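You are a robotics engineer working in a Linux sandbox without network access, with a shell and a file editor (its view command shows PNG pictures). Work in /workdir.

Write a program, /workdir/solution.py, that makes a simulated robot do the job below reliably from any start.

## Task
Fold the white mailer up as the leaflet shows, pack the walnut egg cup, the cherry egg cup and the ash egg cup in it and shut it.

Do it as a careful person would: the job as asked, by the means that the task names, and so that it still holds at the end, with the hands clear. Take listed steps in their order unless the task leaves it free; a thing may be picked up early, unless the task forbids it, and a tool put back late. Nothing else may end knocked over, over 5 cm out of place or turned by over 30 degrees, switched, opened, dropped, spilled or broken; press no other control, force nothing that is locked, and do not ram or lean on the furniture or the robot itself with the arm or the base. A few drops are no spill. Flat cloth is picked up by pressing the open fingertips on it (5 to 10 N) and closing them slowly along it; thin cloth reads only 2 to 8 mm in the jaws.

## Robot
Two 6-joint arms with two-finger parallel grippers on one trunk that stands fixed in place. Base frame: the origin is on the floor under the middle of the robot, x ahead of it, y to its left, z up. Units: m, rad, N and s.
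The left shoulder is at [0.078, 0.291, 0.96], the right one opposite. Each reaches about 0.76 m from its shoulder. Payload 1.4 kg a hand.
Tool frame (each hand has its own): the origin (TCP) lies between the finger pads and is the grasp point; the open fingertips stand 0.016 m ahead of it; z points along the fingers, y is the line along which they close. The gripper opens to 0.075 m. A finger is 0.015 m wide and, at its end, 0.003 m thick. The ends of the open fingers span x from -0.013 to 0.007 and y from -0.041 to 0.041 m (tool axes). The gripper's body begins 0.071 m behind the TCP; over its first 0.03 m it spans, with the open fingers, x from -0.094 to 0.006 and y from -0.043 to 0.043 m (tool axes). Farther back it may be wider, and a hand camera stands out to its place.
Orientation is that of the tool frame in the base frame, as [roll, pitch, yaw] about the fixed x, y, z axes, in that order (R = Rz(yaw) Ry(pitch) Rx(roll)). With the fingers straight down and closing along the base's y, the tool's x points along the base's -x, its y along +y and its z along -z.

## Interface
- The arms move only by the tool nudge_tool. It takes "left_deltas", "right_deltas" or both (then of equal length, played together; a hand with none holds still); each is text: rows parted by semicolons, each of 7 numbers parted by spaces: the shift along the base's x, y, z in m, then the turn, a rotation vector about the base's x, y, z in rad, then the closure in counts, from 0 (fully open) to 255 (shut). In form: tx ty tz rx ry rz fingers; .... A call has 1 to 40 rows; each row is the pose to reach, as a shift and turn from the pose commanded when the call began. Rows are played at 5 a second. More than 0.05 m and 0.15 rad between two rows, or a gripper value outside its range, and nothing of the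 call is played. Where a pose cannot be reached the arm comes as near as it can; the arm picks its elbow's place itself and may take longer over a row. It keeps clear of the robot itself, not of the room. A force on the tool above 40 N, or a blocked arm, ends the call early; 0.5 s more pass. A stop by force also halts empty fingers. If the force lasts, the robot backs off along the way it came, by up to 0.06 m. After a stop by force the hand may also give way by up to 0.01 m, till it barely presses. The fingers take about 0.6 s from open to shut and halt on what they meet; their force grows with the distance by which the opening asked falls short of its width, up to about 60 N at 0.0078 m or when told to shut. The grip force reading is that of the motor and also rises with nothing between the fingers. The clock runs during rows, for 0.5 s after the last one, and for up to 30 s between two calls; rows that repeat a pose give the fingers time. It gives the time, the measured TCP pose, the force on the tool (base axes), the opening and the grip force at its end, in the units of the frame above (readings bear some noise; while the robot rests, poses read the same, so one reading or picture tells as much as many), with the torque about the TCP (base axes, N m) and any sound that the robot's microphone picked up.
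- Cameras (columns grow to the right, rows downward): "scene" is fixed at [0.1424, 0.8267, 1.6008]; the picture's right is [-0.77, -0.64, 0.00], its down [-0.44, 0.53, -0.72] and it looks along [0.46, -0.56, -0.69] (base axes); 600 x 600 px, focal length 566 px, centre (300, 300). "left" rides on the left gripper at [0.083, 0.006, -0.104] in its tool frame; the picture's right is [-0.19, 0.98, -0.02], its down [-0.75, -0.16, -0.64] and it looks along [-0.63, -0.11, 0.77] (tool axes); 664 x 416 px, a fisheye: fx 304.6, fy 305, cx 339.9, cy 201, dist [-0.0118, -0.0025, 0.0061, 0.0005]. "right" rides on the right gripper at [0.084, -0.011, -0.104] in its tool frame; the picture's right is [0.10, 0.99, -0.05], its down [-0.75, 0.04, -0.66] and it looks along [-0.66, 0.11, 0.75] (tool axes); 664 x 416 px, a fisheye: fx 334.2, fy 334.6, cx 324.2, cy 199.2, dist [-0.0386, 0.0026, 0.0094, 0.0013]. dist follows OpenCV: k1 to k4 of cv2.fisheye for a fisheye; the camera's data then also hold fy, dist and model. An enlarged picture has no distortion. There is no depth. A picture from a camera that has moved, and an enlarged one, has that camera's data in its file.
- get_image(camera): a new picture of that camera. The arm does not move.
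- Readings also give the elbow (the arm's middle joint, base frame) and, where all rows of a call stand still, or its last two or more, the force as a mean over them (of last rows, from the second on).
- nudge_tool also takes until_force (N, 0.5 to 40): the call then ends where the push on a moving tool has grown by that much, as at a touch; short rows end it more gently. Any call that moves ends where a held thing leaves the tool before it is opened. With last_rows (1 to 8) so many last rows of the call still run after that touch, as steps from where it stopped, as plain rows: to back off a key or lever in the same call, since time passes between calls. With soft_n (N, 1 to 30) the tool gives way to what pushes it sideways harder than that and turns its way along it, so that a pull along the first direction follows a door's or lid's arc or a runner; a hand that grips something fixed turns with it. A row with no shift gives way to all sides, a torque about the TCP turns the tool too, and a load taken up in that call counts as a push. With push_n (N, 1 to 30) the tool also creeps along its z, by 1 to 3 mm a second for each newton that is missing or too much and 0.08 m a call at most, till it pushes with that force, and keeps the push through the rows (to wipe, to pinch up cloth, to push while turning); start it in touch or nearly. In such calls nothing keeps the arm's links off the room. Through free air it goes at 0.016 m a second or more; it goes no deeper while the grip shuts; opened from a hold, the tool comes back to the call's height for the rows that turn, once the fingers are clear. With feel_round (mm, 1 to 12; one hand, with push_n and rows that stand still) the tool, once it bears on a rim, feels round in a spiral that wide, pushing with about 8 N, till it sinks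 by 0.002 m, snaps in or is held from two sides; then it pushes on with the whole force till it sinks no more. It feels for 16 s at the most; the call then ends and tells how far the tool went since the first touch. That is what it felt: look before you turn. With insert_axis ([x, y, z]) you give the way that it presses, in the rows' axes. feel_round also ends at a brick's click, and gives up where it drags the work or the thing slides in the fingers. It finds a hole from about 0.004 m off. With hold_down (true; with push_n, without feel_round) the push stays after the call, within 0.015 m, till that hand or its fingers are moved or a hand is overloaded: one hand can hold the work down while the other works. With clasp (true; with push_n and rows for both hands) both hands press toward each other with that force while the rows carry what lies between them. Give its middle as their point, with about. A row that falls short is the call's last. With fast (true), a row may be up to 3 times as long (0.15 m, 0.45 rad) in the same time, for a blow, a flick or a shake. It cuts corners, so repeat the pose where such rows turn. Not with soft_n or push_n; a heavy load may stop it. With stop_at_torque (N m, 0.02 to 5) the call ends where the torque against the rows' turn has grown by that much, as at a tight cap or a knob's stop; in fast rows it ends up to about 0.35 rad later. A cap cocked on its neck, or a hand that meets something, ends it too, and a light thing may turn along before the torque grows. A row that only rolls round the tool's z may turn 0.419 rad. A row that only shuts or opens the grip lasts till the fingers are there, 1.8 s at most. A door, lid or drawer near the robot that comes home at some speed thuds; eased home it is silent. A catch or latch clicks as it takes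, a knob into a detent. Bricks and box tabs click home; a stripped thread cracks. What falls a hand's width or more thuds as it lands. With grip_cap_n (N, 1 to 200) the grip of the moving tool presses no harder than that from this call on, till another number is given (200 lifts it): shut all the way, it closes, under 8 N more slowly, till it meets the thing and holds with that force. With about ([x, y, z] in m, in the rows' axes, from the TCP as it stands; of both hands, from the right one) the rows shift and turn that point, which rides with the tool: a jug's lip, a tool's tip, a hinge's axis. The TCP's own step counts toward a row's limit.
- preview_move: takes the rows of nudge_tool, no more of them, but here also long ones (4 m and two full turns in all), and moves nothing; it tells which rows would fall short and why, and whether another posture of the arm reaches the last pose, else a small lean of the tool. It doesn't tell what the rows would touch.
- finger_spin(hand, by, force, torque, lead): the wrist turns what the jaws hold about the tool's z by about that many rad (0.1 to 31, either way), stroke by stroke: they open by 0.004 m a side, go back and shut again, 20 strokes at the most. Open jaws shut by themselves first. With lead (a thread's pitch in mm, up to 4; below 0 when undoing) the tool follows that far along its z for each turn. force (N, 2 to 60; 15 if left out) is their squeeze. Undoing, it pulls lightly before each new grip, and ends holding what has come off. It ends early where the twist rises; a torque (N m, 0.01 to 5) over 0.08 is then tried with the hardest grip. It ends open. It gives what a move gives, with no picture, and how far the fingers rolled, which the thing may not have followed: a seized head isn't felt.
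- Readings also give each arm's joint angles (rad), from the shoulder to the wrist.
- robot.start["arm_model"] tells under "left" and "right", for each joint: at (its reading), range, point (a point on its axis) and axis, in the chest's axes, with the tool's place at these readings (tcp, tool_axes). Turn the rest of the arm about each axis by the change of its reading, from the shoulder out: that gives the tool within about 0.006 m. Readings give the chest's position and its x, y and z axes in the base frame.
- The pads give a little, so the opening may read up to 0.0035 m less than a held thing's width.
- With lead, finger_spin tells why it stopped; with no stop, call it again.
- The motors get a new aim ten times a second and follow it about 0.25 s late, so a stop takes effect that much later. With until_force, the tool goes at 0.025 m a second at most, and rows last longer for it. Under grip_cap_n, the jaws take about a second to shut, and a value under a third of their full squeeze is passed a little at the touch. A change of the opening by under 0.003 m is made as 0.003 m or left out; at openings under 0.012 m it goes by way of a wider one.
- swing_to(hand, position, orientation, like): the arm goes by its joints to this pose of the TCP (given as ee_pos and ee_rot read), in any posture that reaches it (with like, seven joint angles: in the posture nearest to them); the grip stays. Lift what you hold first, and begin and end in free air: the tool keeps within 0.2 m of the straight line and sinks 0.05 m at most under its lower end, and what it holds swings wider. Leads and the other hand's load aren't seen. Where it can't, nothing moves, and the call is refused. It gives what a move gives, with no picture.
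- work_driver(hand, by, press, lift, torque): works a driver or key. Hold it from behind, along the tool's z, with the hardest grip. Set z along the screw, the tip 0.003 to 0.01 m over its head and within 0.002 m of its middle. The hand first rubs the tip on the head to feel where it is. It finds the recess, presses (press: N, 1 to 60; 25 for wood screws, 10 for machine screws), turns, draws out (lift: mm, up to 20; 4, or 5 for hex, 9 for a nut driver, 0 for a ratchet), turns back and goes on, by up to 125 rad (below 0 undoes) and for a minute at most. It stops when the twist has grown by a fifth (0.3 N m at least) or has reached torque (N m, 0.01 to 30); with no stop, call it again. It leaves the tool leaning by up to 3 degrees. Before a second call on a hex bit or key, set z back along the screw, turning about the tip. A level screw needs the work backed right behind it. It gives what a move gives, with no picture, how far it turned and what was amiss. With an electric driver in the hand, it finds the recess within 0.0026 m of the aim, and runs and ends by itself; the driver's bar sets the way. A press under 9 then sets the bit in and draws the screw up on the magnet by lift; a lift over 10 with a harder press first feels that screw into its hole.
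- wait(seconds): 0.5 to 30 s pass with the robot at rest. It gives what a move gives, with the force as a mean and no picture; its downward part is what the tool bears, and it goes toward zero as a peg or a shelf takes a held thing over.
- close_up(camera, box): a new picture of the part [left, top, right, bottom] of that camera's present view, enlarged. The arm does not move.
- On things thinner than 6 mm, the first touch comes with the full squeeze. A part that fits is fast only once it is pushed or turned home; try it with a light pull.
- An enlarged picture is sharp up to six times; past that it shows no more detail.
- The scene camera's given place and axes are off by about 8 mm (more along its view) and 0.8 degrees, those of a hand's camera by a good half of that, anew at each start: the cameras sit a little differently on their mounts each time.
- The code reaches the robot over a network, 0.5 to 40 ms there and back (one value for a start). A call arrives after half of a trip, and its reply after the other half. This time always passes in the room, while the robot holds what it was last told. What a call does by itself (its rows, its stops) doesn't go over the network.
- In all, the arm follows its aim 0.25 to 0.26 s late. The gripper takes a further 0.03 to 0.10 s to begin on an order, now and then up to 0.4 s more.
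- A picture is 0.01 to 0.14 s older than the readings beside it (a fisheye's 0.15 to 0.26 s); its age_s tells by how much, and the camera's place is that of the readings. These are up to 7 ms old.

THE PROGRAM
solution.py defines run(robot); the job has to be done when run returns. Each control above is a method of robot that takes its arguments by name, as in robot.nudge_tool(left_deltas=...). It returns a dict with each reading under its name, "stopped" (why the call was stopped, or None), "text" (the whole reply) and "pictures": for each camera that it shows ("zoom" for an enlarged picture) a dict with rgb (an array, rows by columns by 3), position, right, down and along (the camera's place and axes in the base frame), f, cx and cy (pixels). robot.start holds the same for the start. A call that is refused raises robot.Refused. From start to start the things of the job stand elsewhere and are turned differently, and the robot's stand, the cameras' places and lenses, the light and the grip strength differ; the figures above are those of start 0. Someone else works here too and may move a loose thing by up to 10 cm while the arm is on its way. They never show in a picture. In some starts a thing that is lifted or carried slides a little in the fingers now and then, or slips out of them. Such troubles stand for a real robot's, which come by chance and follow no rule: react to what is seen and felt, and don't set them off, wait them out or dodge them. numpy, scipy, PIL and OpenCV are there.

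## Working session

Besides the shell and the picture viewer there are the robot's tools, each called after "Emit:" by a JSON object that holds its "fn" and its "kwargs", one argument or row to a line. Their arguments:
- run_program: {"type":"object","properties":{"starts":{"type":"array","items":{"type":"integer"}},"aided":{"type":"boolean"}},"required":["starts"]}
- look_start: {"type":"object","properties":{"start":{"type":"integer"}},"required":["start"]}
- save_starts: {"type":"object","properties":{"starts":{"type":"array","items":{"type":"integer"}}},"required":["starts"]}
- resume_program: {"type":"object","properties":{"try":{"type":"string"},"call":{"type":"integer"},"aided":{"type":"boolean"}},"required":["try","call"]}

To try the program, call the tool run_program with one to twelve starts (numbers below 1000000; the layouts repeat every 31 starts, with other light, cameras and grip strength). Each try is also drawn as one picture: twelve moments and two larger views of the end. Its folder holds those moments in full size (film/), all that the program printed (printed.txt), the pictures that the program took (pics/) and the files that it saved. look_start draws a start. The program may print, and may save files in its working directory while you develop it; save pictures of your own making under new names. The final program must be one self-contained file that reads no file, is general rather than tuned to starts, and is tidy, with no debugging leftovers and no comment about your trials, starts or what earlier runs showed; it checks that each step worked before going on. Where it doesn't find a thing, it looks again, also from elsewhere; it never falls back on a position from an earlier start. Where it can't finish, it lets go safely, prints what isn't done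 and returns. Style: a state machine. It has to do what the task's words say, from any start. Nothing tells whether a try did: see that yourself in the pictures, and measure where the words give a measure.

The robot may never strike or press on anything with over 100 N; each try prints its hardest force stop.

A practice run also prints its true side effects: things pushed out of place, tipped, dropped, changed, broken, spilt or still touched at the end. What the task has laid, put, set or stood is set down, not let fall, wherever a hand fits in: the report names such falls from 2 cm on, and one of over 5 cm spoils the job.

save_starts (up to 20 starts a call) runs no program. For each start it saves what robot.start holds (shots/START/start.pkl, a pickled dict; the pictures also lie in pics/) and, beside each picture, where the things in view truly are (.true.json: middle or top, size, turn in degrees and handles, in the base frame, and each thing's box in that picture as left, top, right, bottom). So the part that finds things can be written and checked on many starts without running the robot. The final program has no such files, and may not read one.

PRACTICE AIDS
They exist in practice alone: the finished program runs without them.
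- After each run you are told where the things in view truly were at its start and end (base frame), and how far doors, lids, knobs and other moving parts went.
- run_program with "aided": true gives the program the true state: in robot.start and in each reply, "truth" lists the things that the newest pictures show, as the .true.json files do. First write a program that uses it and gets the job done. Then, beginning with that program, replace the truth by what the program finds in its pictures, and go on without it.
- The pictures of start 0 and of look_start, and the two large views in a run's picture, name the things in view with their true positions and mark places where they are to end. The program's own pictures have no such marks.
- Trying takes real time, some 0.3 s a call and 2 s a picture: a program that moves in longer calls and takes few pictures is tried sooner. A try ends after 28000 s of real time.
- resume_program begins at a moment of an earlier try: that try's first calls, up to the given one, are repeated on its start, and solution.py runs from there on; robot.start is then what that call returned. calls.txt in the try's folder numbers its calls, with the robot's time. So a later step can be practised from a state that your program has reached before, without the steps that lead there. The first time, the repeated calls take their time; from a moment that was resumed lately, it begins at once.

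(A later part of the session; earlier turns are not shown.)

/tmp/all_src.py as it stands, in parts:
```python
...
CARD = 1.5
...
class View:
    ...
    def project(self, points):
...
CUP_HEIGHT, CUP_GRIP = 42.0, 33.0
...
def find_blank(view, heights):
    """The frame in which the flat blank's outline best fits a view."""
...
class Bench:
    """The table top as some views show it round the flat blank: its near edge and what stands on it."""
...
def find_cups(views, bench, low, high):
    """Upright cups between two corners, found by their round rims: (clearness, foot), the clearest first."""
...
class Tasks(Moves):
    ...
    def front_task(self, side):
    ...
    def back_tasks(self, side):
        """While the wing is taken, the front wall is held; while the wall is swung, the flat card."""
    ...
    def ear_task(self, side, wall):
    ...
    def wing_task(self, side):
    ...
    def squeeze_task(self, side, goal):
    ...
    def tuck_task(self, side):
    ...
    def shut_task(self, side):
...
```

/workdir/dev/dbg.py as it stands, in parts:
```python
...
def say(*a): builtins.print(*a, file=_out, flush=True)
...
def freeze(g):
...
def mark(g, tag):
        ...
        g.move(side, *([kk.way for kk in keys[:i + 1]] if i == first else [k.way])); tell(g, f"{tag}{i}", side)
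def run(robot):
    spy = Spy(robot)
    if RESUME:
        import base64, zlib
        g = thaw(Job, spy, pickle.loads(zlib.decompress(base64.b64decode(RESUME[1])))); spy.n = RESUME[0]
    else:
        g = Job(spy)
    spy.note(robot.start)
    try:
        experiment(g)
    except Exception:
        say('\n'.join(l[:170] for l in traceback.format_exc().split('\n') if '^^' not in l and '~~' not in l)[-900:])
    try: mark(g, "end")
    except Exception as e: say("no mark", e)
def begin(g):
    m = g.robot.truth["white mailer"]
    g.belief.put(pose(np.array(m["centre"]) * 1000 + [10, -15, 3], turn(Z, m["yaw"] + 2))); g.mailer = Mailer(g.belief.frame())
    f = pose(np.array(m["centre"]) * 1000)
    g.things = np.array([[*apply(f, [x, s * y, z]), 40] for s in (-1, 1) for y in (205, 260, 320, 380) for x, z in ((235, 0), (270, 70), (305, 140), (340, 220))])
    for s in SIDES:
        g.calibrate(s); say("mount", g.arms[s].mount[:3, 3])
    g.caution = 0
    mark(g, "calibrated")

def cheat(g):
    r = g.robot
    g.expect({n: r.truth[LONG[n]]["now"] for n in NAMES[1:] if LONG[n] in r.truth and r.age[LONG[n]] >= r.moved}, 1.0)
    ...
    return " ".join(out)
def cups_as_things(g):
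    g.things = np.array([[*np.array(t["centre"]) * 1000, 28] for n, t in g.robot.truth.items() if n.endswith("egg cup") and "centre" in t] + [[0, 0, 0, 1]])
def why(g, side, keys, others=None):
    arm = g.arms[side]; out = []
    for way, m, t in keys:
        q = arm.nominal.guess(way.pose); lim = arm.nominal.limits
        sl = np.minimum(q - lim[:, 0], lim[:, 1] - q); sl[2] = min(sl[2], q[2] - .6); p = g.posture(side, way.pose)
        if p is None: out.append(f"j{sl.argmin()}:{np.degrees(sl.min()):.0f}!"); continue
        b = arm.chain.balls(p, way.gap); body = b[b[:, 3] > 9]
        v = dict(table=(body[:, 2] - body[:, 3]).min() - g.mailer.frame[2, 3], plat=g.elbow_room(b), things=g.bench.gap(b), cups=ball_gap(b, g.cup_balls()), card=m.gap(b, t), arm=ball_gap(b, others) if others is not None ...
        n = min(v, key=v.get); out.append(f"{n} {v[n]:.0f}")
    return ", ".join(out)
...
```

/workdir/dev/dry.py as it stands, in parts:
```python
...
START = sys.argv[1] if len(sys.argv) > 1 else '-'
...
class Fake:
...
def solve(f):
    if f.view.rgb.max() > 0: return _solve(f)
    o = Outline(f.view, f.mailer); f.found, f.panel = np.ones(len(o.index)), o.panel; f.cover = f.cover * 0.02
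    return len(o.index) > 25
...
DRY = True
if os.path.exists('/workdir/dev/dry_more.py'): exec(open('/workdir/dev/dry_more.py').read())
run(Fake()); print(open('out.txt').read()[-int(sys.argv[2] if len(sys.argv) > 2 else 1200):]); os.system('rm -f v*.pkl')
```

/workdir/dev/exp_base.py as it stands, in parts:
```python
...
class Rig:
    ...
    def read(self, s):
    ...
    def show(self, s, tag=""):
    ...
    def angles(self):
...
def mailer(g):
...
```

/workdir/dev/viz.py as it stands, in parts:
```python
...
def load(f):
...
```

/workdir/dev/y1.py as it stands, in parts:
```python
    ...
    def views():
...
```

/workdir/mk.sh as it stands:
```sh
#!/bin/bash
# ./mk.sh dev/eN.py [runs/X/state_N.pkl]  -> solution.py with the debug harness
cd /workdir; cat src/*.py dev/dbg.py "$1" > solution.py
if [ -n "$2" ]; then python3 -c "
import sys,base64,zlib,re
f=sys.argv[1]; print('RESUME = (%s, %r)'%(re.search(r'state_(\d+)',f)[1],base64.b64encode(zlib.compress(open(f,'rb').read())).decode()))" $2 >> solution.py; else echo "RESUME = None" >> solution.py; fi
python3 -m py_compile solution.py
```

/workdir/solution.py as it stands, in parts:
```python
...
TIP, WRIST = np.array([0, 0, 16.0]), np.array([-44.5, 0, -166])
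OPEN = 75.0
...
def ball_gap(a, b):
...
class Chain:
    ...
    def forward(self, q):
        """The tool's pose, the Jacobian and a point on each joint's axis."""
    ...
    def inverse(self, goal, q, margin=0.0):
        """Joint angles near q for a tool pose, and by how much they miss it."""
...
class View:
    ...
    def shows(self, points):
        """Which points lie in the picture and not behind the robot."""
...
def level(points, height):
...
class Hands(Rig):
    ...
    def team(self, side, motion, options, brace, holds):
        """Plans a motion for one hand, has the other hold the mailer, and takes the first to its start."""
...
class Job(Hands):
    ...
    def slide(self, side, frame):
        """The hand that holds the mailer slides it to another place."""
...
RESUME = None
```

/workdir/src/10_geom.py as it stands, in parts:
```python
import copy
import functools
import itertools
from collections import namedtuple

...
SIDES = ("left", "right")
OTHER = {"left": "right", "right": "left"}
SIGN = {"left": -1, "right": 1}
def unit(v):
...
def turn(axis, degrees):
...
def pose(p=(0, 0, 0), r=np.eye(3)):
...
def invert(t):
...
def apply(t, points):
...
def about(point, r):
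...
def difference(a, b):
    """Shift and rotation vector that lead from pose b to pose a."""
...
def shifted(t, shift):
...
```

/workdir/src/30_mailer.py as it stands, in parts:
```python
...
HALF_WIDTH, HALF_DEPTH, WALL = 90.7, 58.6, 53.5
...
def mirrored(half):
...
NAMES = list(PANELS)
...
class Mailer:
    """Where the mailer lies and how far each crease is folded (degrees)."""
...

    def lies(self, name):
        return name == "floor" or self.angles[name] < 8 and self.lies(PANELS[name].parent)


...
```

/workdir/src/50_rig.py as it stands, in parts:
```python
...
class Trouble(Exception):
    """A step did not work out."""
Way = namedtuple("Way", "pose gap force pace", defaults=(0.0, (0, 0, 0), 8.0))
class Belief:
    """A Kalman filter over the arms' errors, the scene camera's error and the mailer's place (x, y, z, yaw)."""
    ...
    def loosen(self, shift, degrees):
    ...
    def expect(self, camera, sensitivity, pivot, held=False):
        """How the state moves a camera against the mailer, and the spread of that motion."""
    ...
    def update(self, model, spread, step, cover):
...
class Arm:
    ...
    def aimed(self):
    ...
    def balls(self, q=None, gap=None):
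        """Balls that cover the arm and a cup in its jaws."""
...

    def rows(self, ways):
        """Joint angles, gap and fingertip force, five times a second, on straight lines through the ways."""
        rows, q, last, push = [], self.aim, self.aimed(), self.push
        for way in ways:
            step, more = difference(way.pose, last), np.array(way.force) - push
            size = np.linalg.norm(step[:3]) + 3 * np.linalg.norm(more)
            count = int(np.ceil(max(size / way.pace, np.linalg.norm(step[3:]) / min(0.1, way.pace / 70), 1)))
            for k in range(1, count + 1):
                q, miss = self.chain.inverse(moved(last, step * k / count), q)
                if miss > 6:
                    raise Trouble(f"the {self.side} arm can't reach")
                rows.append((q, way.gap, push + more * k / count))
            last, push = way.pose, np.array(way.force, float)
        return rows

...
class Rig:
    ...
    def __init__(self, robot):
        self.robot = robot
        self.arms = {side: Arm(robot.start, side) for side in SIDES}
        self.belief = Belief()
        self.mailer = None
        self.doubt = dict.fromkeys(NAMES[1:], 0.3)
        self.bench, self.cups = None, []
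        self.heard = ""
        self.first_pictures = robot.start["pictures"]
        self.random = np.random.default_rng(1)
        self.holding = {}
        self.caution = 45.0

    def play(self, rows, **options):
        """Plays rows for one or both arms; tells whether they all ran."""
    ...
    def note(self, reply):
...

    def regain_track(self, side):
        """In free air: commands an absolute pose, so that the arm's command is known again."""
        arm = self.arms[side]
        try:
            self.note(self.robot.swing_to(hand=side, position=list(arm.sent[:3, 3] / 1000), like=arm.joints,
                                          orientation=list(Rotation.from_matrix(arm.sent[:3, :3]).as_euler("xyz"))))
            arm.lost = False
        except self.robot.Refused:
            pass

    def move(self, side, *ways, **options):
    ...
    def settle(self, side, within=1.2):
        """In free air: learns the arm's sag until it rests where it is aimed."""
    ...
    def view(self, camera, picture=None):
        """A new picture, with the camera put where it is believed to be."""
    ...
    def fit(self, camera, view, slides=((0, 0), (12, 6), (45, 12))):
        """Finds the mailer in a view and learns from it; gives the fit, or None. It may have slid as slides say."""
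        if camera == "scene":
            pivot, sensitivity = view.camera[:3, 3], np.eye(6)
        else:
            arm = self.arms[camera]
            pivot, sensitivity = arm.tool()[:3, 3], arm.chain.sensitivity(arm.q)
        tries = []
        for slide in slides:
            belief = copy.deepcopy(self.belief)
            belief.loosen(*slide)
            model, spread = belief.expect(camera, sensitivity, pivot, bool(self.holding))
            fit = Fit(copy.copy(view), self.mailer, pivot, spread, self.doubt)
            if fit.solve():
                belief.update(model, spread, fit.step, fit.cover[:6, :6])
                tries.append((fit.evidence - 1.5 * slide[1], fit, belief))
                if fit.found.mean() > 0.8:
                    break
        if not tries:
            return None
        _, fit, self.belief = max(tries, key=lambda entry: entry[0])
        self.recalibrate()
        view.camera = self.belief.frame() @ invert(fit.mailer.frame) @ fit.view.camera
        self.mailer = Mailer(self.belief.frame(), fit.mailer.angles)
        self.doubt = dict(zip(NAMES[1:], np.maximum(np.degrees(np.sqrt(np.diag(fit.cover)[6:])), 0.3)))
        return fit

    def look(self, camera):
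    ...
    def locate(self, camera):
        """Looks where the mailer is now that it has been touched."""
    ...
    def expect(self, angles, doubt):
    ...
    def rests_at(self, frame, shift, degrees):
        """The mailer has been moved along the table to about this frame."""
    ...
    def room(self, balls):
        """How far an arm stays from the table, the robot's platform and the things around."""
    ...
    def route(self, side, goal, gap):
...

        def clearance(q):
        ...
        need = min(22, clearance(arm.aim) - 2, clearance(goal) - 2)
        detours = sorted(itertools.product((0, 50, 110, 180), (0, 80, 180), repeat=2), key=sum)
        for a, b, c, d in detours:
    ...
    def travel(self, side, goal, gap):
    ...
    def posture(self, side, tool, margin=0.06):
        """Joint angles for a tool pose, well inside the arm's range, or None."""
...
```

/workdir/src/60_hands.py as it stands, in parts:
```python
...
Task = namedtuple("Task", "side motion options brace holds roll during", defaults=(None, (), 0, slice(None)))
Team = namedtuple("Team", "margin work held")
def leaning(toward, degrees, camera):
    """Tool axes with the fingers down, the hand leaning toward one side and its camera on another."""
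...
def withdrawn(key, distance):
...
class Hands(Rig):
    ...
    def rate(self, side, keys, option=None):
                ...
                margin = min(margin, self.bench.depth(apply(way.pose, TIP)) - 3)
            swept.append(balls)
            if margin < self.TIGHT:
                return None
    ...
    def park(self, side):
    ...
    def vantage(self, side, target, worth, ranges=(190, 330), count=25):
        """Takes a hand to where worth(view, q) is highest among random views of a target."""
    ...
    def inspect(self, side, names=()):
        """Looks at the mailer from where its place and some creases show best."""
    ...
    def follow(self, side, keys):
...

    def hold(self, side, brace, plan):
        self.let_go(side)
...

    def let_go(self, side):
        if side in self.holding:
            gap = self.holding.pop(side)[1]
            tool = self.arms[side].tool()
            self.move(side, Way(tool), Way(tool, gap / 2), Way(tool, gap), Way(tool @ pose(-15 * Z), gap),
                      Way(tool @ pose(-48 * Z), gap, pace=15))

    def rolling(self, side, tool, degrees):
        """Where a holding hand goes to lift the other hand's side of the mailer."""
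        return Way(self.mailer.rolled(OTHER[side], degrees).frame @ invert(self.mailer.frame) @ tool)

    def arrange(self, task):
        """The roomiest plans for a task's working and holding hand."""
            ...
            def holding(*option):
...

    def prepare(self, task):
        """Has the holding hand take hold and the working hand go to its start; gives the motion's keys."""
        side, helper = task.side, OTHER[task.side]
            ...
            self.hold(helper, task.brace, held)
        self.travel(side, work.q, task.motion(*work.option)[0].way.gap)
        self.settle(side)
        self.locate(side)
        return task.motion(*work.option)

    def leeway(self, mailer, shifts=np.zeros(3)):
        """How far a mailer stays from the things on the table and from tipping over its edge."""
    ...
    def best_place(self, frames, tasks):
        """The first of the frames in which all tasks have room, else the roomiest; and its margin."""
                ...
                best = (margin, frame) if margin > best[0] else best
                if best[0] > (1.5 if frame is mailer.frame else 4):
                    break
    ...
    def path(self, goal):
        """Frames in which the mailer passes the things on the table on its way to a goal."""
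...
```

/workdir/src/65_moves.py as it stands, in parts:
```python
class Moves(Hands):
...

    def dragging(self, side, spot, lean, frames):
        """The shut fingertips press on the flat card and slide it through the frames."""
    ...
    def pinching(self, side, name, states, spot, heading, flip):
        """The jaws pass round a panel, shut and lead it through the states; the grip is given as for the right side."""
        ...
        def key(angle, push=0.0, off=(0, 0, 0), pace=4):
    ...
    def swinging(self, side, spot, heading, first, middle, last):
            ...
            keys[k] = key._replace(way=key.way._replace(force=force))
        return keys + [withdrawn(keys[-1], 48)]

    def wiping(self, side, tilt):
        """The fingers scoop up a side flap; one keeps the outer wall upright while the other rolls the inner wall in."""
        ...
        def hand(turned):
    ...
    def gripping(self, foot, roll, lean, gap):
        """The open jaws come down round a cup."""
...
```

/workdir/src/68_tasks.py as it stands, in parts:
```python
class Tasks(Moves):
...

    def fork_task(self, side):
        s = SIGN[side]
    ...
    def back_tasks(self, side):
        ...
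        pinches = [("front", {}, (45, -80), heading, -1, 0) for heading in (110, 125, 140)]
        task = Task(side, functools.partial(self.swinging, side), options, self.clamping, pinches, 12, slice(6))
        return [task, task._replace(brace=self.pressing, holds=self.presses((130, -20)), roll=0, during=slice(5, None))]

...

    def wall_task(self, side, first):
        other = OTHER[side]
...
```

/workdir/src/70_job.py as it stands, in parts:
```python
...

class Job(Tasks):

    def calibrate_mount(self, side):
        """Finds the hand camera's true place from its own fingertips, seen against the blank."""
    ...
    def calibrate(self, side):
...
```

```bash
cd /workdir && mkdir -p tmp/old7 && cp src/*.py tmp/old7/ && python3 - <<'E'
import re
def sub(f, a, b, n=1):
    s = open(f).read(); assert s.count(a) >= 1, (f, a); open(f, 'w').write(s.replace(a, b) if n == 0 else s.replace(a, b, n))
R='src/50_rig.py'; H='src/60_hands.py'
sub(R, '''    def rows(self, ways):
''', '''    def rows(self, ways, each=0):
''')
sub(R, "count = int(np.ceil(max(size / way.pace,", "count = each or int(np.ceil(max(size / way.pace,")
sub(R, "self.bench, self.cups = None, []", "self.bench, self.cups, self.album = None, [], []")
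sub(R, "tries.append((fit.evidence - 1.5 * slide[1], fit, belief))", "tries.append((fit.evidence - 1.5 * slide[1], fit, belief, slide))")
sub(R, "_, fit, self.belief = max(", "_, fit, self.belief, slide = max(")
sub(R, '''        self.doubt = dict(zip(NAMES[1:], np.maximum''', '''        if self.caution:
            self.album = self.album * (slide[0] < 20) + [(view, invert(self.mailer.frame) @ view.camera)]
        self.doubt = dict(zip(NAMES[1:], np.maximum''')
sub(R, '''        detours = sorted(''', '''        if arm.laden:
            with contextlib.suppress(Trouble):
                rows = arm.rows([Way(arm.chain.forward(goal)[0], gap, pace=22)])
                if all(clearance(row[0]) > need for row in rows):
                    return rows
        detours = sorted(''')
sub('src/10_geom.py', 'import copy\n', 'import contextlib\nimport copy\n')
sub('src/10_geom.py', 'import namedtuple', 'import Counter, namedtuple')
sub(H, '''            swept.append(balls)
''', '''            sunk = balls[balls[:, 2] < self.mailer.frame[2, 3]]
            margin = (-self.bench.depth(sunk) - sunk[:, 3] - 5).min(initial=margin)
            swept.append(balls)
''')
s = open(H).read()
a = s.index('    def let_go(self, side):'); b = s.index('    def rolling(')
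s = s[:a] + '''    def let_go(self, side):
        """A hand that is at the card eases off, opens and draws back."""
        if side in self.holding:
            arm, (_, gap, reach) = self.arms[side], self.holding.pop(side)
            tool, gap = arm.tool(), max(gap, arm.gap)
            outs = [shifted(tool, share * reach * unit(up * Z - tool[:3, 2])) for share in (1, 0.6) for up in (0, 0.7, 3)]
            out = next((out for out in outs if self.posture(side, out, 0.01) is not None), tool)
            self.move(side, *(Way(tool, width) for width in np.linspace(arm.gap, gap, 3)),
                      Way(shifted(tool, 0.3 * (out - tool)[:3, 3]), gap), Way(out, gap, pace=15), grip_cap_n=200)

''' + s[b:]
a = s.index('    def hold(self'); b = s.index('    def let_go(')
s = s[:a] + '''    def approach(self, side, q, gap):
        """Takes a hand to the start of a motion and makes sure that the mailer is still where it was."""
        frame = self.mailer.frame
        self.travel(side, q, gap)
        self.settle(side)
        if not any(self.locate(camera) for camera in (side, OTHER[side], "scene")):
            raise Trouble("the mailer isn't to be seen where it was")
        if np.linalg.norm(difference(self.mailer.frame, frame) * [1, 1, 1, 150, 150, 150]) > 25:
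            raise Trouble("the mailer has moved")

    def hold(self, side, brace, plan):
        self.let_go(side)
        self.approach(side, plan.q, brace(side, *plan.option)[0].way.gap)
        keys = brace(side, *plan.option)
        self.holding[side] = plan.option, keys[0].way.gap, 48
        self.follow(side, keys)
        self.expect({name: min(a, 90) for name, a in keys[-1].mailer.angles.items() if a != self.mailer.angles[name]}, 3)

''' + s[b:]
s = s.replace('''        self.travel(side, work.q, task.motion(*work.option)[0].way.gap)
        self.settle(side)
        self.locate(side)
        return task.motion(*work.option)
''', '''        self.approach(side, work.q, task.motion(*work.option)[0].way.gap)
        self.holding[side] = work.option, gap, reach
        return task.motion(*work.option)
''').replace('''    def prepare(self, task):
        """Has the holding hand take hold and the working hand go to its start; gives the motion's keys."""''', '''    def prepare(self, task, gap=0, reach=48):
        """One hand takes hold, the other goes to its start; gives its keys. It will let go by gap and draw back by reach."""''')
a = s.index('    def leeway(')
rest = s[a:]; s = s[:a].rstrip() + "\n\n\n"
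open(H, 'w').write(s)
rest = rest.replace("if best[0] > (1.5 if frame is mailer.frame else 4):", "if best[0] > (1 if frame is mailer.frame else 3):")
open('src/69_porter.py', 'w').write('''# ---------------------------------------------------------------- moving things about

class Porter(Tasks):
    """Brings the mailer to where a task has room, and finds and carries the cups."""
    DRAG_SPOTS = [(0, 248), (0, 170), (0, -85)] + mirrored([(103, 185), (176, 0), (112, 82), (112, -82)])

''' + rest.rstrip() + '''

    def on_table(self, y, depth, yaw=0.0):
        """The frame that lies a depth behind the table's edge."""
        x = (depth - self.bench.depth(y * Y)) / self.bench.inward[0]
        return pose([x, y, self.mailer.frame[2, 3]], turn(Z, yaw))

    def make_room(self, frames, *tasks):
        """Moves the mailer toward one of the frames until the tasks have room."""
        goal = self.best_place([self.mailer.frame, *frames], tasks)[1]
        for _ in range(14):
            if goal is None:
                raise Trouble("there is no place for the next fold")
            if np.linalg.norm(difference(goal, self.mailer.frame) * [1, 1, 0, 0, 0, 150]) < 7:
                return
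            self.inspect(self.drag(self.path(goal)) if self.mailer.angles["front"] < 30 else self.carry(self.path(goal)))
            if self.best_place([self.mailer.frame], tasks)[0] > 1:
                return
        raise Trouble("the mailer doesn't get to its place")

    def drag_plans(self, frames):
        """Plans for both hands, pressing far apart, that slide the blank through the frames; or None."""
        plans = [[plan for spot in self.DRAG_SPOTS
                  for plan in self.plans(side, functools.partial(self.dragging, side, frames), [(spot, 15), (spot, 30)])
                  if plan.margin > 5] for side in SIDES]
        pairs = [(np.linalg.norm(np.subtract(a.option[0], b.option[0])), a, b) for a, b in itertools.product(*plans)]
        for apart, left, right in sorted(pairs, key=lambda pair: -pair[0]):
            if apart > 220 and all(ball_gap(a, b) > 20 for a, b in zip(left.swept, right.swept)):
                return dict(zip(SIDES, (left, right)))
        return None

    def drag(self, frames):
        """Both hands slide the flat blank through as many of the frames as they can; gives a hand that is free."""
        for count in (10, 7, 5, 3, 2, 1):
            way = [self.mailer.frame] + frames[:count]
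            plans = self.drag_plans(way)
            if plans:
                break
        else:
            raise Trouble("the hands can't slide the blank")
        if ball_gap(self.arms["right"].balls(), plans["left"].swept[0]) < 30 or "right" in self.holding:
            self.park("right")
        for side in SIDES:
            self.let_go(side)
            self.travel(side, plans[side].q, 0)
        ways = {side: [key.way for key in self.dragging(side, way, *plans[side].option)] for side in SIDES}
        self.holding = {side: (None, 0, 60) for side in SIDES}
        self.play({side: self.arms[side].rows(ways[side][:4]) for side in SIDES})
        self.play({side: self.arms[side].rows(ways[side][4:], 2) for side in SIDES})
        lags = {side: apply(ways[side][-1].pose, TIP) - apply(self.arms[side].tool(), TIP) for side in SIDES}
        self.play({side: self.arms[side].rows([ways[side][-1]._replace(pose=shifted(ways[side][-1].pose, lag * [1, 1, 0]))], 2)
                   for side, lag in lags.items()})
        self.rests_at(way[-1], 15, 6)
        self.play({side: arm.rows([Way(arm.tool(), force=arm.push), Way(arm.tool())], 2) for side, arm in self.arms.items()})
        for side in SIDES:
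            self.let_go(side)
        self.park("left")
        return "right"

    def carry(self, frames):
        """A hand carries the mailer by its front wall through as many of the frames as it can; gives that hand."""
        for share, side in itertools.product((1, 0.6, 0.3), SIDES[::-1]):
            way = frames[:int(np.ceil(share * len(frames)))]
            task = self.carry_task(side, way)
            if self.arrange(task).margin > 0:
                keys = self.prepare(task, 36)
                self.follow(side, keys[:-1])
                self.rests_at(way[-1], 6, 3)
                return side
        raise Trouble("no hand can carry the mailer")

    def search_cups(self, count):
        """Looks over the table, first where cups were last seen, until so many stand outside the mailer."""
        middle = self.mailer.frame[1, 3]
        around = [self.on_table(middle + dy, depth)[:3, 3]
                  for dy, depth in ((-280, 150), (-470, 150), (-300, 300), (-600, 200), (-150, 100), (280, 150), (0, 380))]
        targets, self.cups = self.cups[:1] + around, []
        for target in targets:
            side = "left" if target[1] > 200 else "right"
            patch = target + level(np.mgrid[-120:121:60, -150:151:50].reshape(2, -1).T, 0)
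            with contextlib.suppress(Trouble):
                self.vantage(side, target, lambda view, q: unit(view.camera[:3, 3] - target)[2] + view.shows(patch).mean(),
                             (250, 330))
                for foot in self.cups_near(side, target, 220):
                    if not self.mailer.holds(foot) and all(np.linalg.norm(foot - known) > 32 for known in self.cups):
                        self.cups.append(foot)
            if len(self.cups) >= count:
                self.cups = self.cups[:count]
                return
        raise Trouble(f"only {len(self.cups)} of {count} egg cups were found")

    def cups_near(self, side, point, reach):
        found = find_cups([self.view(side)], self.bench, point - reach - 30, point + reach + 30)
        return [foot for clearness, foot in found if clearness > 0.53 and np.linalg.norm((foot - point)[:2]) < reach]

    def cup_plans(self, side, foot, spots):
        """The roomiest way to take up a cup and set it on one of the spots, the hand leaning the same at both."""
        best, rolls = Team(-99, None, None), sorted(range(0, 360, 15), key=lambda roll: abs(roll - 180))
        for lean in (12, 24, 36, 0, 48):
            for take in self.plans(side, self.gripping, [(foot, roll, lean, OPEN) for roll in rolls]):
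                for put in self.plans(side, self.gripping, [(spot, roll, lean, 56) for spot in spots for roll in rolls]):
                    best = max(best, Team(min(take.margin, put.margin), take, put), key=lambda team: team.margin)
            if best.margin > 5:
                break
        return best

    def move_cup(self, index, spots, lift):
        """Carries a cup, lifted by so much, to one of the spots; gives where it was seen to stand then."""
        foot = self.cups.pop(index)
        for side in SIDES[::-1]:
            margin, take, put = self.cup_plans(side, foot, spots)
            if margin > self.TIGHT:
                break
        else:
            raise Trouble("an egg cup is out of reach")
        arm, spot = self.arms[side], put.option[0]
        self.park(OTHER[side])
        self.let_go(side)
        self.travel(side, take.q, OPEN)
        self.settle(side)
        seen = self.cups_near(side, foot, 20)
        if not seen:
            raise Trouble("an egg cup isn't where it was")
        keys = self.gripping(seen[0], *take.option[1:])
        self.holding[side] = None, OPEN, 60
        self.follow(side, keys)
        self.move(side, Way(keys[-1].way.pose))
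        self.check_grip(side)
        self.move(side, Way(shifted(keys[-1].way.pose, lift * Z)))
        self.check_grip(side)
        tool = self.gripping(*put.option)[-1].way.pose
        self.travel(side, arm.chain.inverse(shifted(tool, lift * Z), put.q)[0], 0)
        self.settle(side)
        if self.mailer.holds(spot):
            frame = self.mailer.frame
            self.approach(side, arm.aim, 0)
            tool, spot = self.mailer.frame @ invert(frame) @ tool, apply(self.mailer.frame @ invert(frame), spot)
        self.check_grip(side)
        self.set_down(side, tool)
        seen = self.cups_near(side, spot, 20)
        return seen[0] if seen else None

    def check_grip(self, side):
        arm = self.arms[side]
        arm.laden = 28 < arm.opening < 50
        if not arm.laden:
            raise Trouble("no egg cup is in the jaws")

    def set_down(self, side, tool):
        arm = self.arms[side]
        self.move(side, Way(shifted(tool, 15 * Z), pace=10), Way(tool, pace=5), Way(tool, force=-3 * Z))
        tool, gap = arm.tool(), arm.opening + 14
        self.move(side, Way(tool), Way(tool, gap), Way(tool, gap), Way(tool @ pose(-20 * Z), gap), Way(shifted(tool, 70 * Z), gap),
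                  Way(shifted(tool, 70 * Z), OPEN))
        arm.laden = False
        del self.holding[side]


''')
sub('src/65_moves.py', 'def dragging(self, side, spot, lean, frames):', 'def dragging(self, side, frames, spot, lean):')
sub('src/65_moves.py', '''        return keys + [withdrawn(keys[-1], 48)]

    def wiping''', '''        return [withdrawn(keys[0], 25)._replace(mailer=self.mailer)] + keys + [withdrawn(keys[-1], 48)]

    def wiping''')
sub('src/30_mailer.py', '''    def lies(self''', '''    def holds(self, point):
        return (np.abs(apply(invert(self.frame), point)[:2]) < (HALF_WIDTH, HALF_DEPTH)).all()

    def lies(self''')
sub('src/68_tasks.py', '12, slice(6))', '12, slice(7))')
sub('src/68_tasks.py', 'during=slice(5, None))', 'during=slice(6, None))')
sub('src/68_tasks.py', '''    def fork_task(''', '''    def carry_task(self, side, frames):
        def motion(heading):
            lifted = [shifted(frame, 4 * Z) for frame in [self.mailer.frame, *frames]]
            states = [Mailer(frame, self.mailer.angles) for frame in [self.mailer.frame, *lifted, frames[-1]]]
            keys = self.pinching(side, "front", states, (45, -82), heading, -1)
            return keys + [withdrawn(keys[-1], 48)]

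        return Task(side, motion, [(110,), (125,), (140,), (90,)])

    def fork_task(''')
sub('src/68_tasks.py', '''    def wall_task(''', '''    def upright_task(self, side, goal):
        options = [("front", {"front": goal}, (45, -92), heading, -1, 5) for heading in (110, 125, 135)]
        return Task(side, functools.partial(self.clamping, side), options)

    def wall_task(''')
E
grep -n "def park" -A6 src/60_hands.py; sed -n '/^def experiment/,$p' $(ls -d runs/043*)/solution.py | grep -v ^RESUME | cut -c1-230 | head -12; sed -n '/^def experiment/,$p' $(ls -d runs/032*)/solution.py | grep -v ^RESUME | cut -c1-230 | tail -12
```

```text
92:    def park(self, side):
93-        self.let_go(side)
94-        spot = [240, -SIGN[side] * 560, self.mailer.frame[2, 3] + 220]
95-        self.travel(side, self.posture(side, pose(spot, leaning(-X, 15, -X))), self.arms[side].gap)
96-
97-    def vantage(self, side, target, worth, ranges=(190, 330), count=25):
98-        """Takes a hand to where worth(view, q) is highest among random views of a target."""
def experiment(g):
    side, other = "left", "right"; s = SIGN[side]; a = g.arms[side]; ROLL = 11
    N = [side + " outer", side + " top", side + " inner"]
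    def T(tag): say(g.robot.n, tag + f" o={a.opening:.1f} grip={g.robot.last[side + '_grasp_force']} " + " ".join(f"{g.robot.truth.get(LONG[n], dict(now=0))['now']:.1f}" for n in N), apply(invert(g.mailer.frame) @ a.tool(), TIP), 
    g.unpinch(side); cheat(g); g.belief.loosen(8, 3); g.look(side)
    def W(w, z, lean, gap, f=(0,0), tilt=20):
        r = turn(Y, s * lean) @ attitude(side, 90, tilt, 90)
        corner = TIP + [6, -gap / 2 * np.sign(r[0, 1]) * s, 0]
        return Way(g.mailer.frame @ tip_at([s * w, -5, z], r, corner), gap, g.mailer.frame[:3, :3] @ [s * f[0], 0, f[1]], 5)
    held = g.mailer.frame @ tip_at([-s * 88.4, 0, 22], attitude(other, 90, 20, 90))
    g.move(other, Way(held, 24), Way(held, 0), Way(held, 0, -4 * Z)); grip = invert(g.mailer.frame) @ held
    P = [(235,80,55,0),(222,30,55,0),(183,32,55,0),(174,42,55,0),(158,60,45,10),(128,90,30,48),(88,96,30,48,(-.5,0)),(60,83,30,52,(-1,-1)),(48,57,30,54,(0,-1.5)),(59,29,15,36,(0,-1.5)),(70,18,0,23,(0,-2)),(73,6,0,21,(0,-2))]
        mo = lambda a, b: g.sweeping(name, (130 * SIGN[side], sv * 72), np.linspace(g.mailer.angles[name] - 20, 155, 7), attitude(side, *a), attitude(side, *b))
        p = g.plans(side, mo, options, g.arms[other].balls())[0]; o = p.option; g.let_go(side)
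        g.travel(side, p.q, 0); g.settle(side); g.belief.loosen(2, 1); g.look(side)
        keys = mo(*o)
        g.follow(side, keys[:2]); tell(g, "start", side)
        for i in (3, 5, 7):
            g.follow(side, keys[i - 1:i + 1]); tell(g, ang(g, name, wall), side)
        g.robot.wait(seconds=10); g.expect({name: 88}, 3)
        g.follow(side, keys[:3:-1]); g.move(side, Way(keys[4].way.pose @ pose(-70 * Z))); tell(g, "rest " + ang(g, name, wall), side); g.belief.loosen(2, 1); g.look(side)
      zoom(g)
      if side == "left": g.unpinch(other); g.park(other)
    mark(g, "ears")
```

```bash
cd /workdir && python3 - <<'E'
def sub(f, a, b):
    s = open(f).read(); assert s.count(a) >= 1, (f, a); open(f, 'w').write(s.replace(a, b, 1))
sub('src/60_hands.py', '''        self.travel(side, self.posture(side, pose(spot, leaning(-X, 15, -X))), self.arms[side].gap)
''', '''        if np.linalg.norm(self.arms[side].tool()[:3, 3] - spot) > 25:
            self.travel(side, self.posture(side, pose(spot, leaning(-X, 15, -X))), self.arms[side].gap)
''')
sub('src/69_porter.py', '''        self.park("left")
        return "right"''', '''        return "right"''')
J='src/70_job.py'
sub(J, '''class Job(Tasks):

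''', '''class Job(Porter):
    """A state machine: each state looks whether its step is done, else works at it once; it gives the next state."""
    STEPS = {"find_mailer": 3, "survey": 4, "clear_cups": 10, "fold_front": 8, "fold_back": 6, "fold_ears": 12,
             "fold_walls": 12, "fold_wings": 12, "fold_tuck": 5, "pack": 12, "shut": 5, "leave": 3}
    CUP_SPOTS = [(0, 24), (-49, -2), (49, -2)]

    def __init__(self, robot):
        super().__init__(robot)
        self.calibrated, self.seated, self.packed, self.unsure = set(), set(), [], []
        self.tries = Counter()

    def work(self):
        state, troubled = "find_mailer", False
        while state != "done":
            self.tries[state] += 1
            if self.tries[state] > self.STEPS[state]:
                return self.give_up(state)
            try:
                if troubled:
                    self.recover()
                state, troubled = getattr(self, state)(), False
            except (Trouble, self.robot.Refused) as trouble:
                print(f"{state}: {trouble}")
                troubled = True
        print("The mailer is folded, packed and shut.")

    def free_hands(self):
        for side in list(self.holding)[::-1]:
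            arm = self.arms[side]
            if arm.laden and arm.opening > 20:
                tool = self.taken_from
                self.travel(side, self.posture(side, shifted(tool, 30 * Z), 0), 0)
                self.set_down(side, tool)
            arm.laden = False
            self.let_go(side)
        for side in SIDES * 2:
            with contextlib.suppress(Trouble):
                self.park(side)

    def recover(self):
        if self.bench:
            self.free_hands()
        if not self.caution:
            self.doubt.update(dict.fromkeys(self.unsure, 30))
            self.belief.loosen(8, 4)
            self.check("right")
            self.search_cups(3 - len(self.packed))

    def give_up(self, state):
        with contextlib.suppress(Trouble, self.robot.Refused):
            if self.bench:
                self.free_hands()
        steps = list(self.STEPS)
        print("Not done:", ", ".join(step.replace("_", " ") for step in steps[steps.index(state):]))

    def intend(self, angles, doubt):
        """Notes how the next motion should leave some creases."""
        self.expect(angles, doubt)
        self.unsure += angles

    def check(self, side, *names):
        """Lets go and looks how the creases were left."""
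        self.inspect(side, self.unsure + list(names))
        self.unsure = []

    def begin(self, task, gap=0, reach=48):
        """Makes room for a task, with the lid pointing away from the robot, and prepares it."""
        frames = [self.on_table(y, depth, -90) for y in (40, 80, 0, 115, -40) for depth in (100, 84, 120)]
        self.make_room(frames, task)
        return self.prepare(task, gap, reach)

    def find_mailer(self):
        for _ in range(2):
            self.belief = Belief()
            view = self.view("scene")
            self.mailer, self.album = Mailer(find_blank(view, range(680, 820, 30))[1]), []
            self.belief.put(self.mailer.frame)
            fit = self.fit("scene", view)
            self.bench = Bench([view], self.mailer.frame)
            self.free_hands()
        return "survey" if fit else "find_mailer"

    def survey(self):
        for side in SIDES:
            if side not in self.calibrated:
                self.calibrate(side)
                self.calibrated.add(side)
        for view, camera in self.album:
            view.camera = self.mailer.frame @ camera
        self.bench, self.caution = Bench([view for view, _ in self.album], self.mailer.frame), 0
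        self.search_cups(3)
        return "clear_cups"

''')
s = open(J).read().rstrip() + '''

    def clear_cups(self):
        """Sets the cups aside, where the hands won't meet them while they fold."""
        near = [index for index, foot in enumerate(self.cups) if -335 < foot[1] < 480]
        if not near:
            return "fold_front"
        index = min(near, key=lambda index: self.cups[index][1])
        spots = [self.on_table(y, depth)[:3, 3] for y in (-400, -485, 540) for depth in (70, 155, 240)]
        spots = [spot for spot in spots if self.bench.clearance(spot) > 70
                 and all(np.linalg.norm(spot - foot) > 78 for foot in self.cups if foot is not self.cups[index])]
        foot = self.move_cup(index, sorted(spots, key=lambda spot: np.linalg.norm(spot - self.cups[index])), 20)
        self.cups.append(foot)
        return "clear_cups"

    def fold_front(self):
        angle, side = self.mailer.angles["front"], "right"
        if angle > 84 - max(self.tries["fold_front"] - 4, 0):
            return "fold_back"
        yaw = np.degrees(np.arctan2(-self.bench.inward[0], self.bench.inward[1]))
        frames = [self.on_table(y, depth, yaw) for y in range(-100, 400, 15) for depth in (88, 80, 96)]
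        frames.sort(key=lambda frame: abs(frame[1, 3] - self.mailer.frame[1, 3]) / 20
                    - min(self.leeway(Mailer(frame)), 35) + abs(self.bench.depth(frame[:3, 3]) - 88))
        task = self.fork_task(side) if angle < 30 else self.front_task(side)
        self.make_room(frames[:20], task)
        keys = self.prepare(task)
        if angle < 30:
            self.intend({"front": 56}, 24)
            self.follow(side, keys)
        else:
            self.intend({"front": 86}, 12)
            self.expect({f"{end} front ear": -8 for end in SIDES}, 5)
            self.follow(side, keys)
            self.move(side, keys[-1].way._replace(force=-8 * Z))
            self.wait(20)
            self.follow(side, keys[:3:-1])
        self.check(side)
        return "fold_front"

    def fold_back(self):
        side, helper = "right", "left"
        if self.mailer.angles["back"] > 66:
            return "fold_ears"
        taking, swinging = self.back_tasks(side)
        frames = [self.on_table(y, depth, yaw) for yaw in (-110, -100, -120) for depth in (55, 75, 35)
                  for y in sorted(range(10, 260, 40), key=lambda y: abs(y - self.mailer.frame[1, 3]))]
        self.make_room(frames, taking, swinging)
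        keys = self.prepare(taking, 36, 60)
        _, _, press = self.arrange(swinging._replace(options=self.holding[side][:1]))
        if not press:
            raise Trouble("no hand can hold the blank down")
        self.unsure = ["back", "lid", side + " wing"]
        held = self.arms[helper].aimed()
        self.move(helper, self.rolling(helper, held, taking.roll))
        self.follow(side, keys[:6])
        self.play({helper: self.arms[helper].rows([Way(held)]), side: self.arms[side].rows([keys[6].way])})
        self.expect({"back": 20, "lid": 0, side + " wing": 12}, 5)
        self.hold(helper, swinging.brace, press)
        self.follow(side, keys[7:12])
        self.wait(15)
        self.follow(side, keys[12:13])
        self.expect({"back": 77}, 32)
        self.expect({"lid": -20, side + " wing": 0}, 12)
        self.check(side)
        return "fold_back"

    def fold_ears(self):
        for side, wall in itertools.product(SIDES, ("front", "back")):
            name = f"{side} {wall} ear"
            if self.mailer.angles[name] < 80:
                keys = self.begin(self.ear_task(side, wall), 0, 70)
                self.intend({name: 90}, 36)
                self.follow(side, keys)
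                self.wait(10)
                self.follow(side, keys[:3:-1])
                self.check(side, "back")
                return "fold_ears"
        return "fold_walls"

    def fold_walls(self):
        if len(self.seated) == 2:
            return "fold_wings"
        side = "left" if "right" in self.seated else "right"
        helper = OTHER[side]
        if not self.seated and not 85 < self.mailer.angles["front"] < 95:
            keys = self.begin(self.upright_task(helper, 92), 36)
            self.intend({"front": 88}, 6)
            self.follow(helper, keys)
            self.wait(10)
            self.check(helper)
            return "fold_walls"
        task, names = self.wall_task(side, not self.seated), [f"{side} {part}" for part in ("outer", "top", "inner")]
        keys = self.begin(task, 24, 80)
        held, push = self.arms[helper].aimed(), self.arms[helper].push
        self.intend(dict(zip(names, (50, 35, 35))), 22)
        self.follow(side, keys[:2])
        self.move(helper, self.rolling(helper, held, task.roll))
        self.follow(side, keys[2:4])
        self.move(helper, Way(held), Way(held, force=push))
        self.heard = ""
        self.follow(side, keys[4:])
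        if self.seat_tabs(side):
            self.expect(dict(zip(names, (90, 92, 88))), 3)
            self.expect({f"{side} {wall} ear": 90 for wall in ("front", "back")}, 0.5)
            self.seated.add(side)
        self.check(side, "front", "back")
        return "fold_walls"

    def seat_tabs(self, side):
        """The jaws close gently on the doubled wall and rock it inward until both tabs click into their slots."""
        arm = self.arms[side]
        tool = arm.tool()
        for gap in (12, 8.5):
            self.move(side, *[Way(tool, gap)] * 4)
        self.move(side, *[Way(tool)] * 8, grip_cap_n=4)
        self.park(OTHER[side])
        tool = arm.tool()
        for tilts in ((4, 8, 12, 0), (8, 14, 0), (8, 16, 0), (8, 18, 0)):
            if self.heard.count("click") < 2:
                for tilt in tilts:
                    rocked = about(apply(tool, TIP), turn(self.mailer.frame[:3, 1], -SIGN[side] * tilt))
                    self.move(side, Way(rocked @ tool, force=-3 * Z))
        return self.heard.count("click") >= 2

    def fold_wings(self):
        for side in SIDES:
            name = side + " wing"
            if self.mailer.angles[name] < 42:
                self.twist(side, self.wing_task(side), name)
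            elif self.mailer.angles[name] < 86:
                self.tries[name] += 1
                keys = self.begin(self.squeeze_task(side, min(148 + 6 * self.tries[name], 166)), 0, 50)
                self.intend({name: 92}, 14)
                self.follow(side, keys[:6])
                self.wait(10)
                self.follow(side, keys[6:-1])
                self.check(side, "lid")
            else:
                continue
            return "fold_wings"
        return "fold_tuck"

    def twist(self, side, task, name):
        keys = self.begin(task, 32)
        self.intend({"lid": keys[-1].mailer.angles["lid"]}, 12)
        self.intend({name: 58}, 22)
        self.follow(side, keys[:-2])
        self.wait(5)
        self.follow(side, keys[-2:-1])
        self.check(side)

    def fold_tuck(self):
        if self.mailer.angles["tuck"] > 50:
            return "pack"
        self.twist("right", self.tuck_task("right"), "tuck")
        return "fold_tuck"

    def pack(self):
        if len(self.packed) == 3:
            return "shut"
        if not self.packed:
            self.make_room(self.work_frames(), self.shut_task("left"))
        index = max(range(len(self.cups)), key=lambda index: self.cups[index][1])
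        loose = len(self.cups) - 1
        self.cups += [apply(self.mailer.frame, foot) for foot in self.packed]
        foot = self.move_cup(index, [apply(self.mailer.frame, [*self.CUP_SPOTS[len(self.packed)], CARD])], 72)
        self.packed.append(apply(invert(self.mailer.frame), foot))
        self.cups = self.cups[:loose]
        return "pack"

    def shut(self):
        side = "left"
        if self.mailer.angles["lid"] > 86:
            return "leave"
        keys = self.begin(self.shut_task(side), OPEN, 30)
        self.intend({"lid": 90}, 25)
        self.expect({"tuck": 90, "left wing": 90, "right wing": 90}, 5)
        self.follow(side, keys[:5])
        self.park(OTHER[side])
        self.follow(side, keys[5:])
        self.wait(15)
        tool = self.arms[side].tool()
        self.move(side, Way(tool, OPEN), Way(shifted(tool, 70 * Z), OPEN))
        self.check(side)
        return "shut"

    def leave(self):
        for side in SIDES:
            self.park(side)
        return "done"


'''
s = s.replace('''    def begin(self, task, gap=0, reach=48):
        """Makes room for a task, with the lid pointing away from the robot, and prepares it."""
        frames = [self.on_table(y, depth, -90) for y in (40, 80, 0, 115, -40) for depth in (100, 84, 120)]
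        self.make_room(frames, task)
''', '''    def work_frames(self):
        """Places between the arms, with the lid pointing away from the robot."""
        return [self.on_table(y, depth, -90) for y in (40, 80, 0, 115, -40) for depth in (100, 84, 120)]

    def begin(self, task, gap=0, reach=48):
        self.make_room(self.work_frames(), task)
''')
s = s.replace('''        self.intend({"lid": 90}, 25)
        self.expect({"tuck": 90, "left wing": 90, "right wing": 90}, 5)
        self.follow(side, keys[:5])
        self.park(OTHER[side])
''', '''        self.follow(side, keys[:5])
        self.park(OTHER[side])
        self.intend({"lid": 90}, 25)
        self.expect({"tuck": 90, "left wing": 90, "right wing": 90}, 5)
''')
open(J, 'w').write(s)
sub('src/69_porter.py', '''        self.holding[side] = None, OPEN, 60
''', '''        self.holding[side], self.taken_from = (None, OPEN, 60), keys[-1].way.pose
''')
open('src/90_run.py', 'w').write('def run(robot):\n    Job(robot).work()\n')
s = open('dev/dbg.py').read()
a = s.index('def begin(g):'); b = s.index('def cheat(g):'); s = s[:a] + s[b:]
a = s.index('def cups_as_things'); b = s.index('def why('); s = s[:a] + s[b:]
s += '''
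def print(*a): say("PRINT", *a)
VERBOSE = False
T0 = time.time()
STOP = None
class Stop(Exception): pass
def _wrap(name):
    f = getattr(Job, name)
    def step(self):
        if self.__dict__.get("state") != name:
            self.state = name
            if self.mailer: mark(self, f"{name} t={self.robot.last.get('t', 0):.0f} real={time.time() - T0:.0f}")
        elif not self.caution: pickle.dump(freeze(self), open(f"state_{self.robot.n}.pkl", "wb")); say("--", name, self.robot.n)
        if name == STOP: raise Stop()
        return f(self)
    setattr(Job, name, step)
for _n in Job.STEPS: _wrap(_n)
def fr(f): return None if f is None else f"({f[0,3]:.0f},{f[1,3]:.0f},{Mailer(f).yaw():.0f})"
def _spy(cls, name, show):
    f = getattr(cls, name)
    def call(self, *a, **k):
        t0 = time.time(); r = f(self, *a, **k); s = show(self, r, *a)
        if s: say(f"  {name} {s} {time.time() - t0:.0f}s")
        return r
    setattr(cls, name, call)
_spy(Porter, "best_place", lambda g, r, frames, tasks: r[1] is not g.mailer.frame and f"{r[0]:.0f} {fr(r[1])}")
_spy(Porter, "drag_plans", lambda g, r, frames: r and f"{len(frames)} {fr(frames[0])}->{fr(frames[-1])} {[p.option for p in r.values()]}")
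_spy(Porter, "carry", lambda g, r, frames: f"{r} {fr(g.mailer.frame)}")
def true_cups(g): return " ".join(f"{(np.array(t['centre']) * 1000).round().astype(int)}" + (f"tilt{t['tilt']}" if t['tilt'] > 3 else "") for n, t in g.robot.truth.items() if n.endswith("cup") and "centre" in t)
_spy(Porter, "search_cups", lambda g, r, n: f"{[c[:2].round().astype(int).tolist() for c in g.cups]} true {true_cups(g)} edge {g.bench.point[0]:.0f},{g.bench.inward[1] * 57.3:.1f}")
_spy(Porter, "move_cup", lambda g, r, *a: f"-> {r[:2]} true {true_cups(g)}")
_fc = find_cups
def find_cups(views, *a):
    r = _fc(views, *a); v = views[0]; im = v.rgb[:, :, ::-1].astype(np.uint8)
    for sc, f in r[:5]:
        c = tuple(np.round(v.project(f + CUP_HEIGHT * Z)).astype(int)); cv2.circle(im, c, 2, (0, 255, 0), -1); cv2.putText(im, f"{sc:.2f}", c, 0, .45, (0, 255, 255))
    cv2.imwrite(f"c{G.robot.n:03d}.jpg", im); say("   cups", G.robot.n, [round(float(x[0]), 2) for x in r[:4]])
    pickle.dump(dict(view={k: (x.astype(np.uint8) if k == "rgb" else x) for k, x in v.__dict__.items() if k not in ("pale", "soft")}, state=freeze(G), truth=G.robot.truth, box=a[1:]), open(f"c{G.robot.n:03d}.pkl", "wb"))
    return r
def experiment(g):
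    global G; G = g
    if RESUME: g.tries[g.state] -= 1
    try: g.work(g.__dict__.get("state", "find_mailer"))
    except Stop: pass
'''
open('dev/dbg.py', 'w').write(s)
sub(J, '''    def work(self):
        state, troubled = "find_mailer", False
''', '''    def work(self, state="find_mailer"):
        troubled = False
''')
sub('src/69_porter.py', '''        seen = self.cups_near(side, foot, 20)
        if not seen:
            raise Trouble("an egg cup isn't where it was")
        keys = self.gripping(seen[0], *take.option[1:])
''', '''        keys = self.gripping(self.sight_cup(side, foot), *take.option[1:])
''')
sub('src/69_porter.py', '''        seen = self.cups_near(side, spot, 20)
        return seen[0] if seen else None
''', '''        return self.sight_cup(side, spot)

    def sight_cup(self, side, foot):
        for seen in self.cups_near(side, foot, 20):
            return seen
        raise Trouble("an egg cup isn't where it should be")
''')
open('dev/dry_more.py', 'w').write('''
if not RESUME:
    _t = json.load(open(sorted(__import__("glob").glob(f"/workdir/shots/{START}/pics/*scene*.true.json"))[0]))
    _t = _t if isinstance(_t, list) else _t["things"]
    WORLD = [np.array(t["centre"]) * 1000 for t in _t if t["name"].endswith("cup")]
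else:
    WORLD = list(pickle.loads(zlib.decompress(base64.b64decode(RESUME[1])))["rest"]["cups"])
def find_cups(views, bench, low, high):
    return [(0.8, level(c, bench.height)) for c in WORLD if views[0].shows(level(c, bench.height + 42)[None])[0]]
_reply = Fake.reply
def reply(s):
    r = _reply(s)
    if "G" in globals():
        for n, a in G.arms.items():
            p = a.aimed()[:3, 3]
            if a.gap > 1: HELD.pop(n, None)
            elif n not in HELD:
                for i, c in enumerate(WORLD):
                    if np.linalg.norm((p - c)[:2]) < 10 and p[2] < G.mailer.frame[2, 3] + 40: HELD[n] = i
            if n in HELD: WORLD[HELD[n]] = p.copy(); r[n + "_opening"] = 0.039
    return r
HELD = {}
Fake.reply = reply
def get_image(s, camera):
    r = s.reply()
    if camera == "scene" and G.state == "find_mailer": r["pictures"] = s.start["pictures"]
    return r
Fake.get_image = get_image
_st = Job.seat_tabs
def seat(self, side): _st(self, side); return True
Job.seat_tabs = seat
''')
open('dev/full.py', 'w').write('')
E
./mk.sh dev/full.py && time OMP_NUM_THREADS=1 python3 dev/dry.py 0 100 >/dev/null; grep -v " look " /tmp/dry0/out.txt | cut -c1-170 | tail -40
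```

```text
=== MARK survey t=0 real=8 call 4
rkdir/solution.py", line 2167, in run
    experiment(g)
  File "/workdir/dev/dry.py", line 28, in experiment
    global G; G = g; _exp(g)
  File "/workdir/solution.py", line 2247, in experiment
    try: g.work(g.__dict__.get("state", "find_mailer"))
  File "/workdir/solution.py", line 1761, in work
    state, troubled = getattr(self, state)(), False
  File "/workdir/solution.py", line 2219, in step
    return f(self)
  File "/workdir/solution.py", line 1828, in survey
    self.calibrate(side)
  File "/workdir/solution.py", line 1862, in calibrate
    good = bool(self.fit(side, self.calibrate_mount(side)))
  File "/workdir/solution.py", line 2114, in _spy_fit
    t0 = time.time(); fit = _fit(self, camera, view, *a)
  File "/workdir/solution.py", line 1006, in fit
    tries.append((fit.evidence - 1.5 * slide[1], fit, belief, slide))
AttributeError: 'Fit' object has no attribute 'evidence'

=== MARK end call 6
PRINT  fit, belief, slide))
AttributeError: 'Fit' object has no attribute 'evidence'

=== MARK end call 6

real	0m8.939s
user	0m7.996s
sys	0m0.800s
```

```bash
cd /workdir && python3 - <<'E'
def sub(f, a, b):
    s = open(f).read(); assert s.count(a) >= 1, (f, a); open(f, 'w').write(s.replace(a, b, 1))
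open('/workdir/tmp/ed.py','w').write('''def sub(f, a, b):
    import glob
    f = glob.glob(f'/workdir/src/{f}*')[0] if isinstance(f, int) else f
    s = open(f).read(); assert s.count(a) == 1, (f, a, s.count(a)); open(f, 'w').write(s.replace(a, b, 1))
def cut(f, a, b, new):
    import glob
    f = glob.glob(f'/workdir/src/{f}*')[0] if isinstance(f, int) else f
    s = open(f).read(); i = s.index(a); j = s.index(b, i + 1) if b else len(s); open(f, 'w').write(s[:i] + new + s[j:])
''')
sub('dev/dry.py', 'f.cover = f.cover * 0.02', 'f.cover = f.cover * 0.02; f.evidence = 50')
sub('dev/dry.py', "run(Fake()); print(", "run(Fake()); builtins.print(")
sub('src/50_rig.py', '''    def regain_track(''', '''    def wait(self, seconds):
        self.note(self.robot.wait(seconds=seconds))

    def regain_track(''')
sub('src/70_job.py', '''        for view, camera in self.album:
''', '''        self.free_hands()
        self.look("scene")
        for view, camera in self.album:
''')
E
cat > dry.sh <<'E'
#!/bin/bash
# ./dry.sh START [lines]
cd /workdir; OMP_NUM_THREADS=1 python3 dev/dry.py $1 1 >/dev/null; grep -v " look \|   cups\|^--" /tmp/dry$1/out.txt | cut -c1-150 | tail -${2:-40}
E
chmod +x dry.sh; ./mk.sh dev/full.py && time ./dry.sh 0
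```

```text
=== MARK survey t=0 real=8 call 4
  search_cups [[516, -234], [426, -111], [579, -117]] true  edge 426,17.6 0s
=== MARK clear_cups t=0 real=16 call 36
  move_cup -> [ 628.3 -400. ] true  1s
  move_cup -> [504.2 540. ] true  2s
  move_cup -> [414.9 540. ] true  1s
=== MARK fold_front t=0 real=19 call 66
  best_place 11 (464,170,-72) 0s
  drag_plans 5 (508,177,-93)->(464,170,-72) [((-176, 0), 15), ((112, -82), 30)] 0s
=== MARK fold_back t=0 real=22 call 102
  best_place 13 (429,170,-110) 0s
  carry right (429,170,-110) 0s
=== MARK fold_ears t=0 real=24 call 133
  best_place 12 (518,40,-90) 0s
  carry right (518,40,-90) 0s
=== MARK fold_walls t=0 real=29 call 194
=== MARK fold_wings t=0 real=31 call 267
  best_place 8 (501,40,-90) 0s
  carry right (501,40,-90) 0s
=== MARK fold_tuck t=0 real=35 call 320
=== MARK pack t=0 real=36 call 330
  best_place -3 None 3s
PRINT pack: there is no place for the next fold
PRINT pack: only 1 of 3 egg cups were found
PRINT pack: only 1 of 3 egg cups were found
PRINT pack: only 1 of 3 egg cups were found
PRINT pack: only 1 of 3 egg cups were found
PRINT pack: only 1 of 3 egg cups were found
PRINT pack: only 1 of 3 egg cups were found
PRINT pack: only 1 of 3 egg cups were found
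PRINT pack: only 1 of 3 egg cups were found
PRINT pack: only 1 of 3 egg cups were found
PRINT pack: only 1 of 3 egg cups were found
PRINT pack: only 1 of 3 egg cups were found
PRINT Not done: pack, shut, leave
=== MARK end call 516
real	4m16.214s
user	4m15.059s
sys	0m1.085s
```

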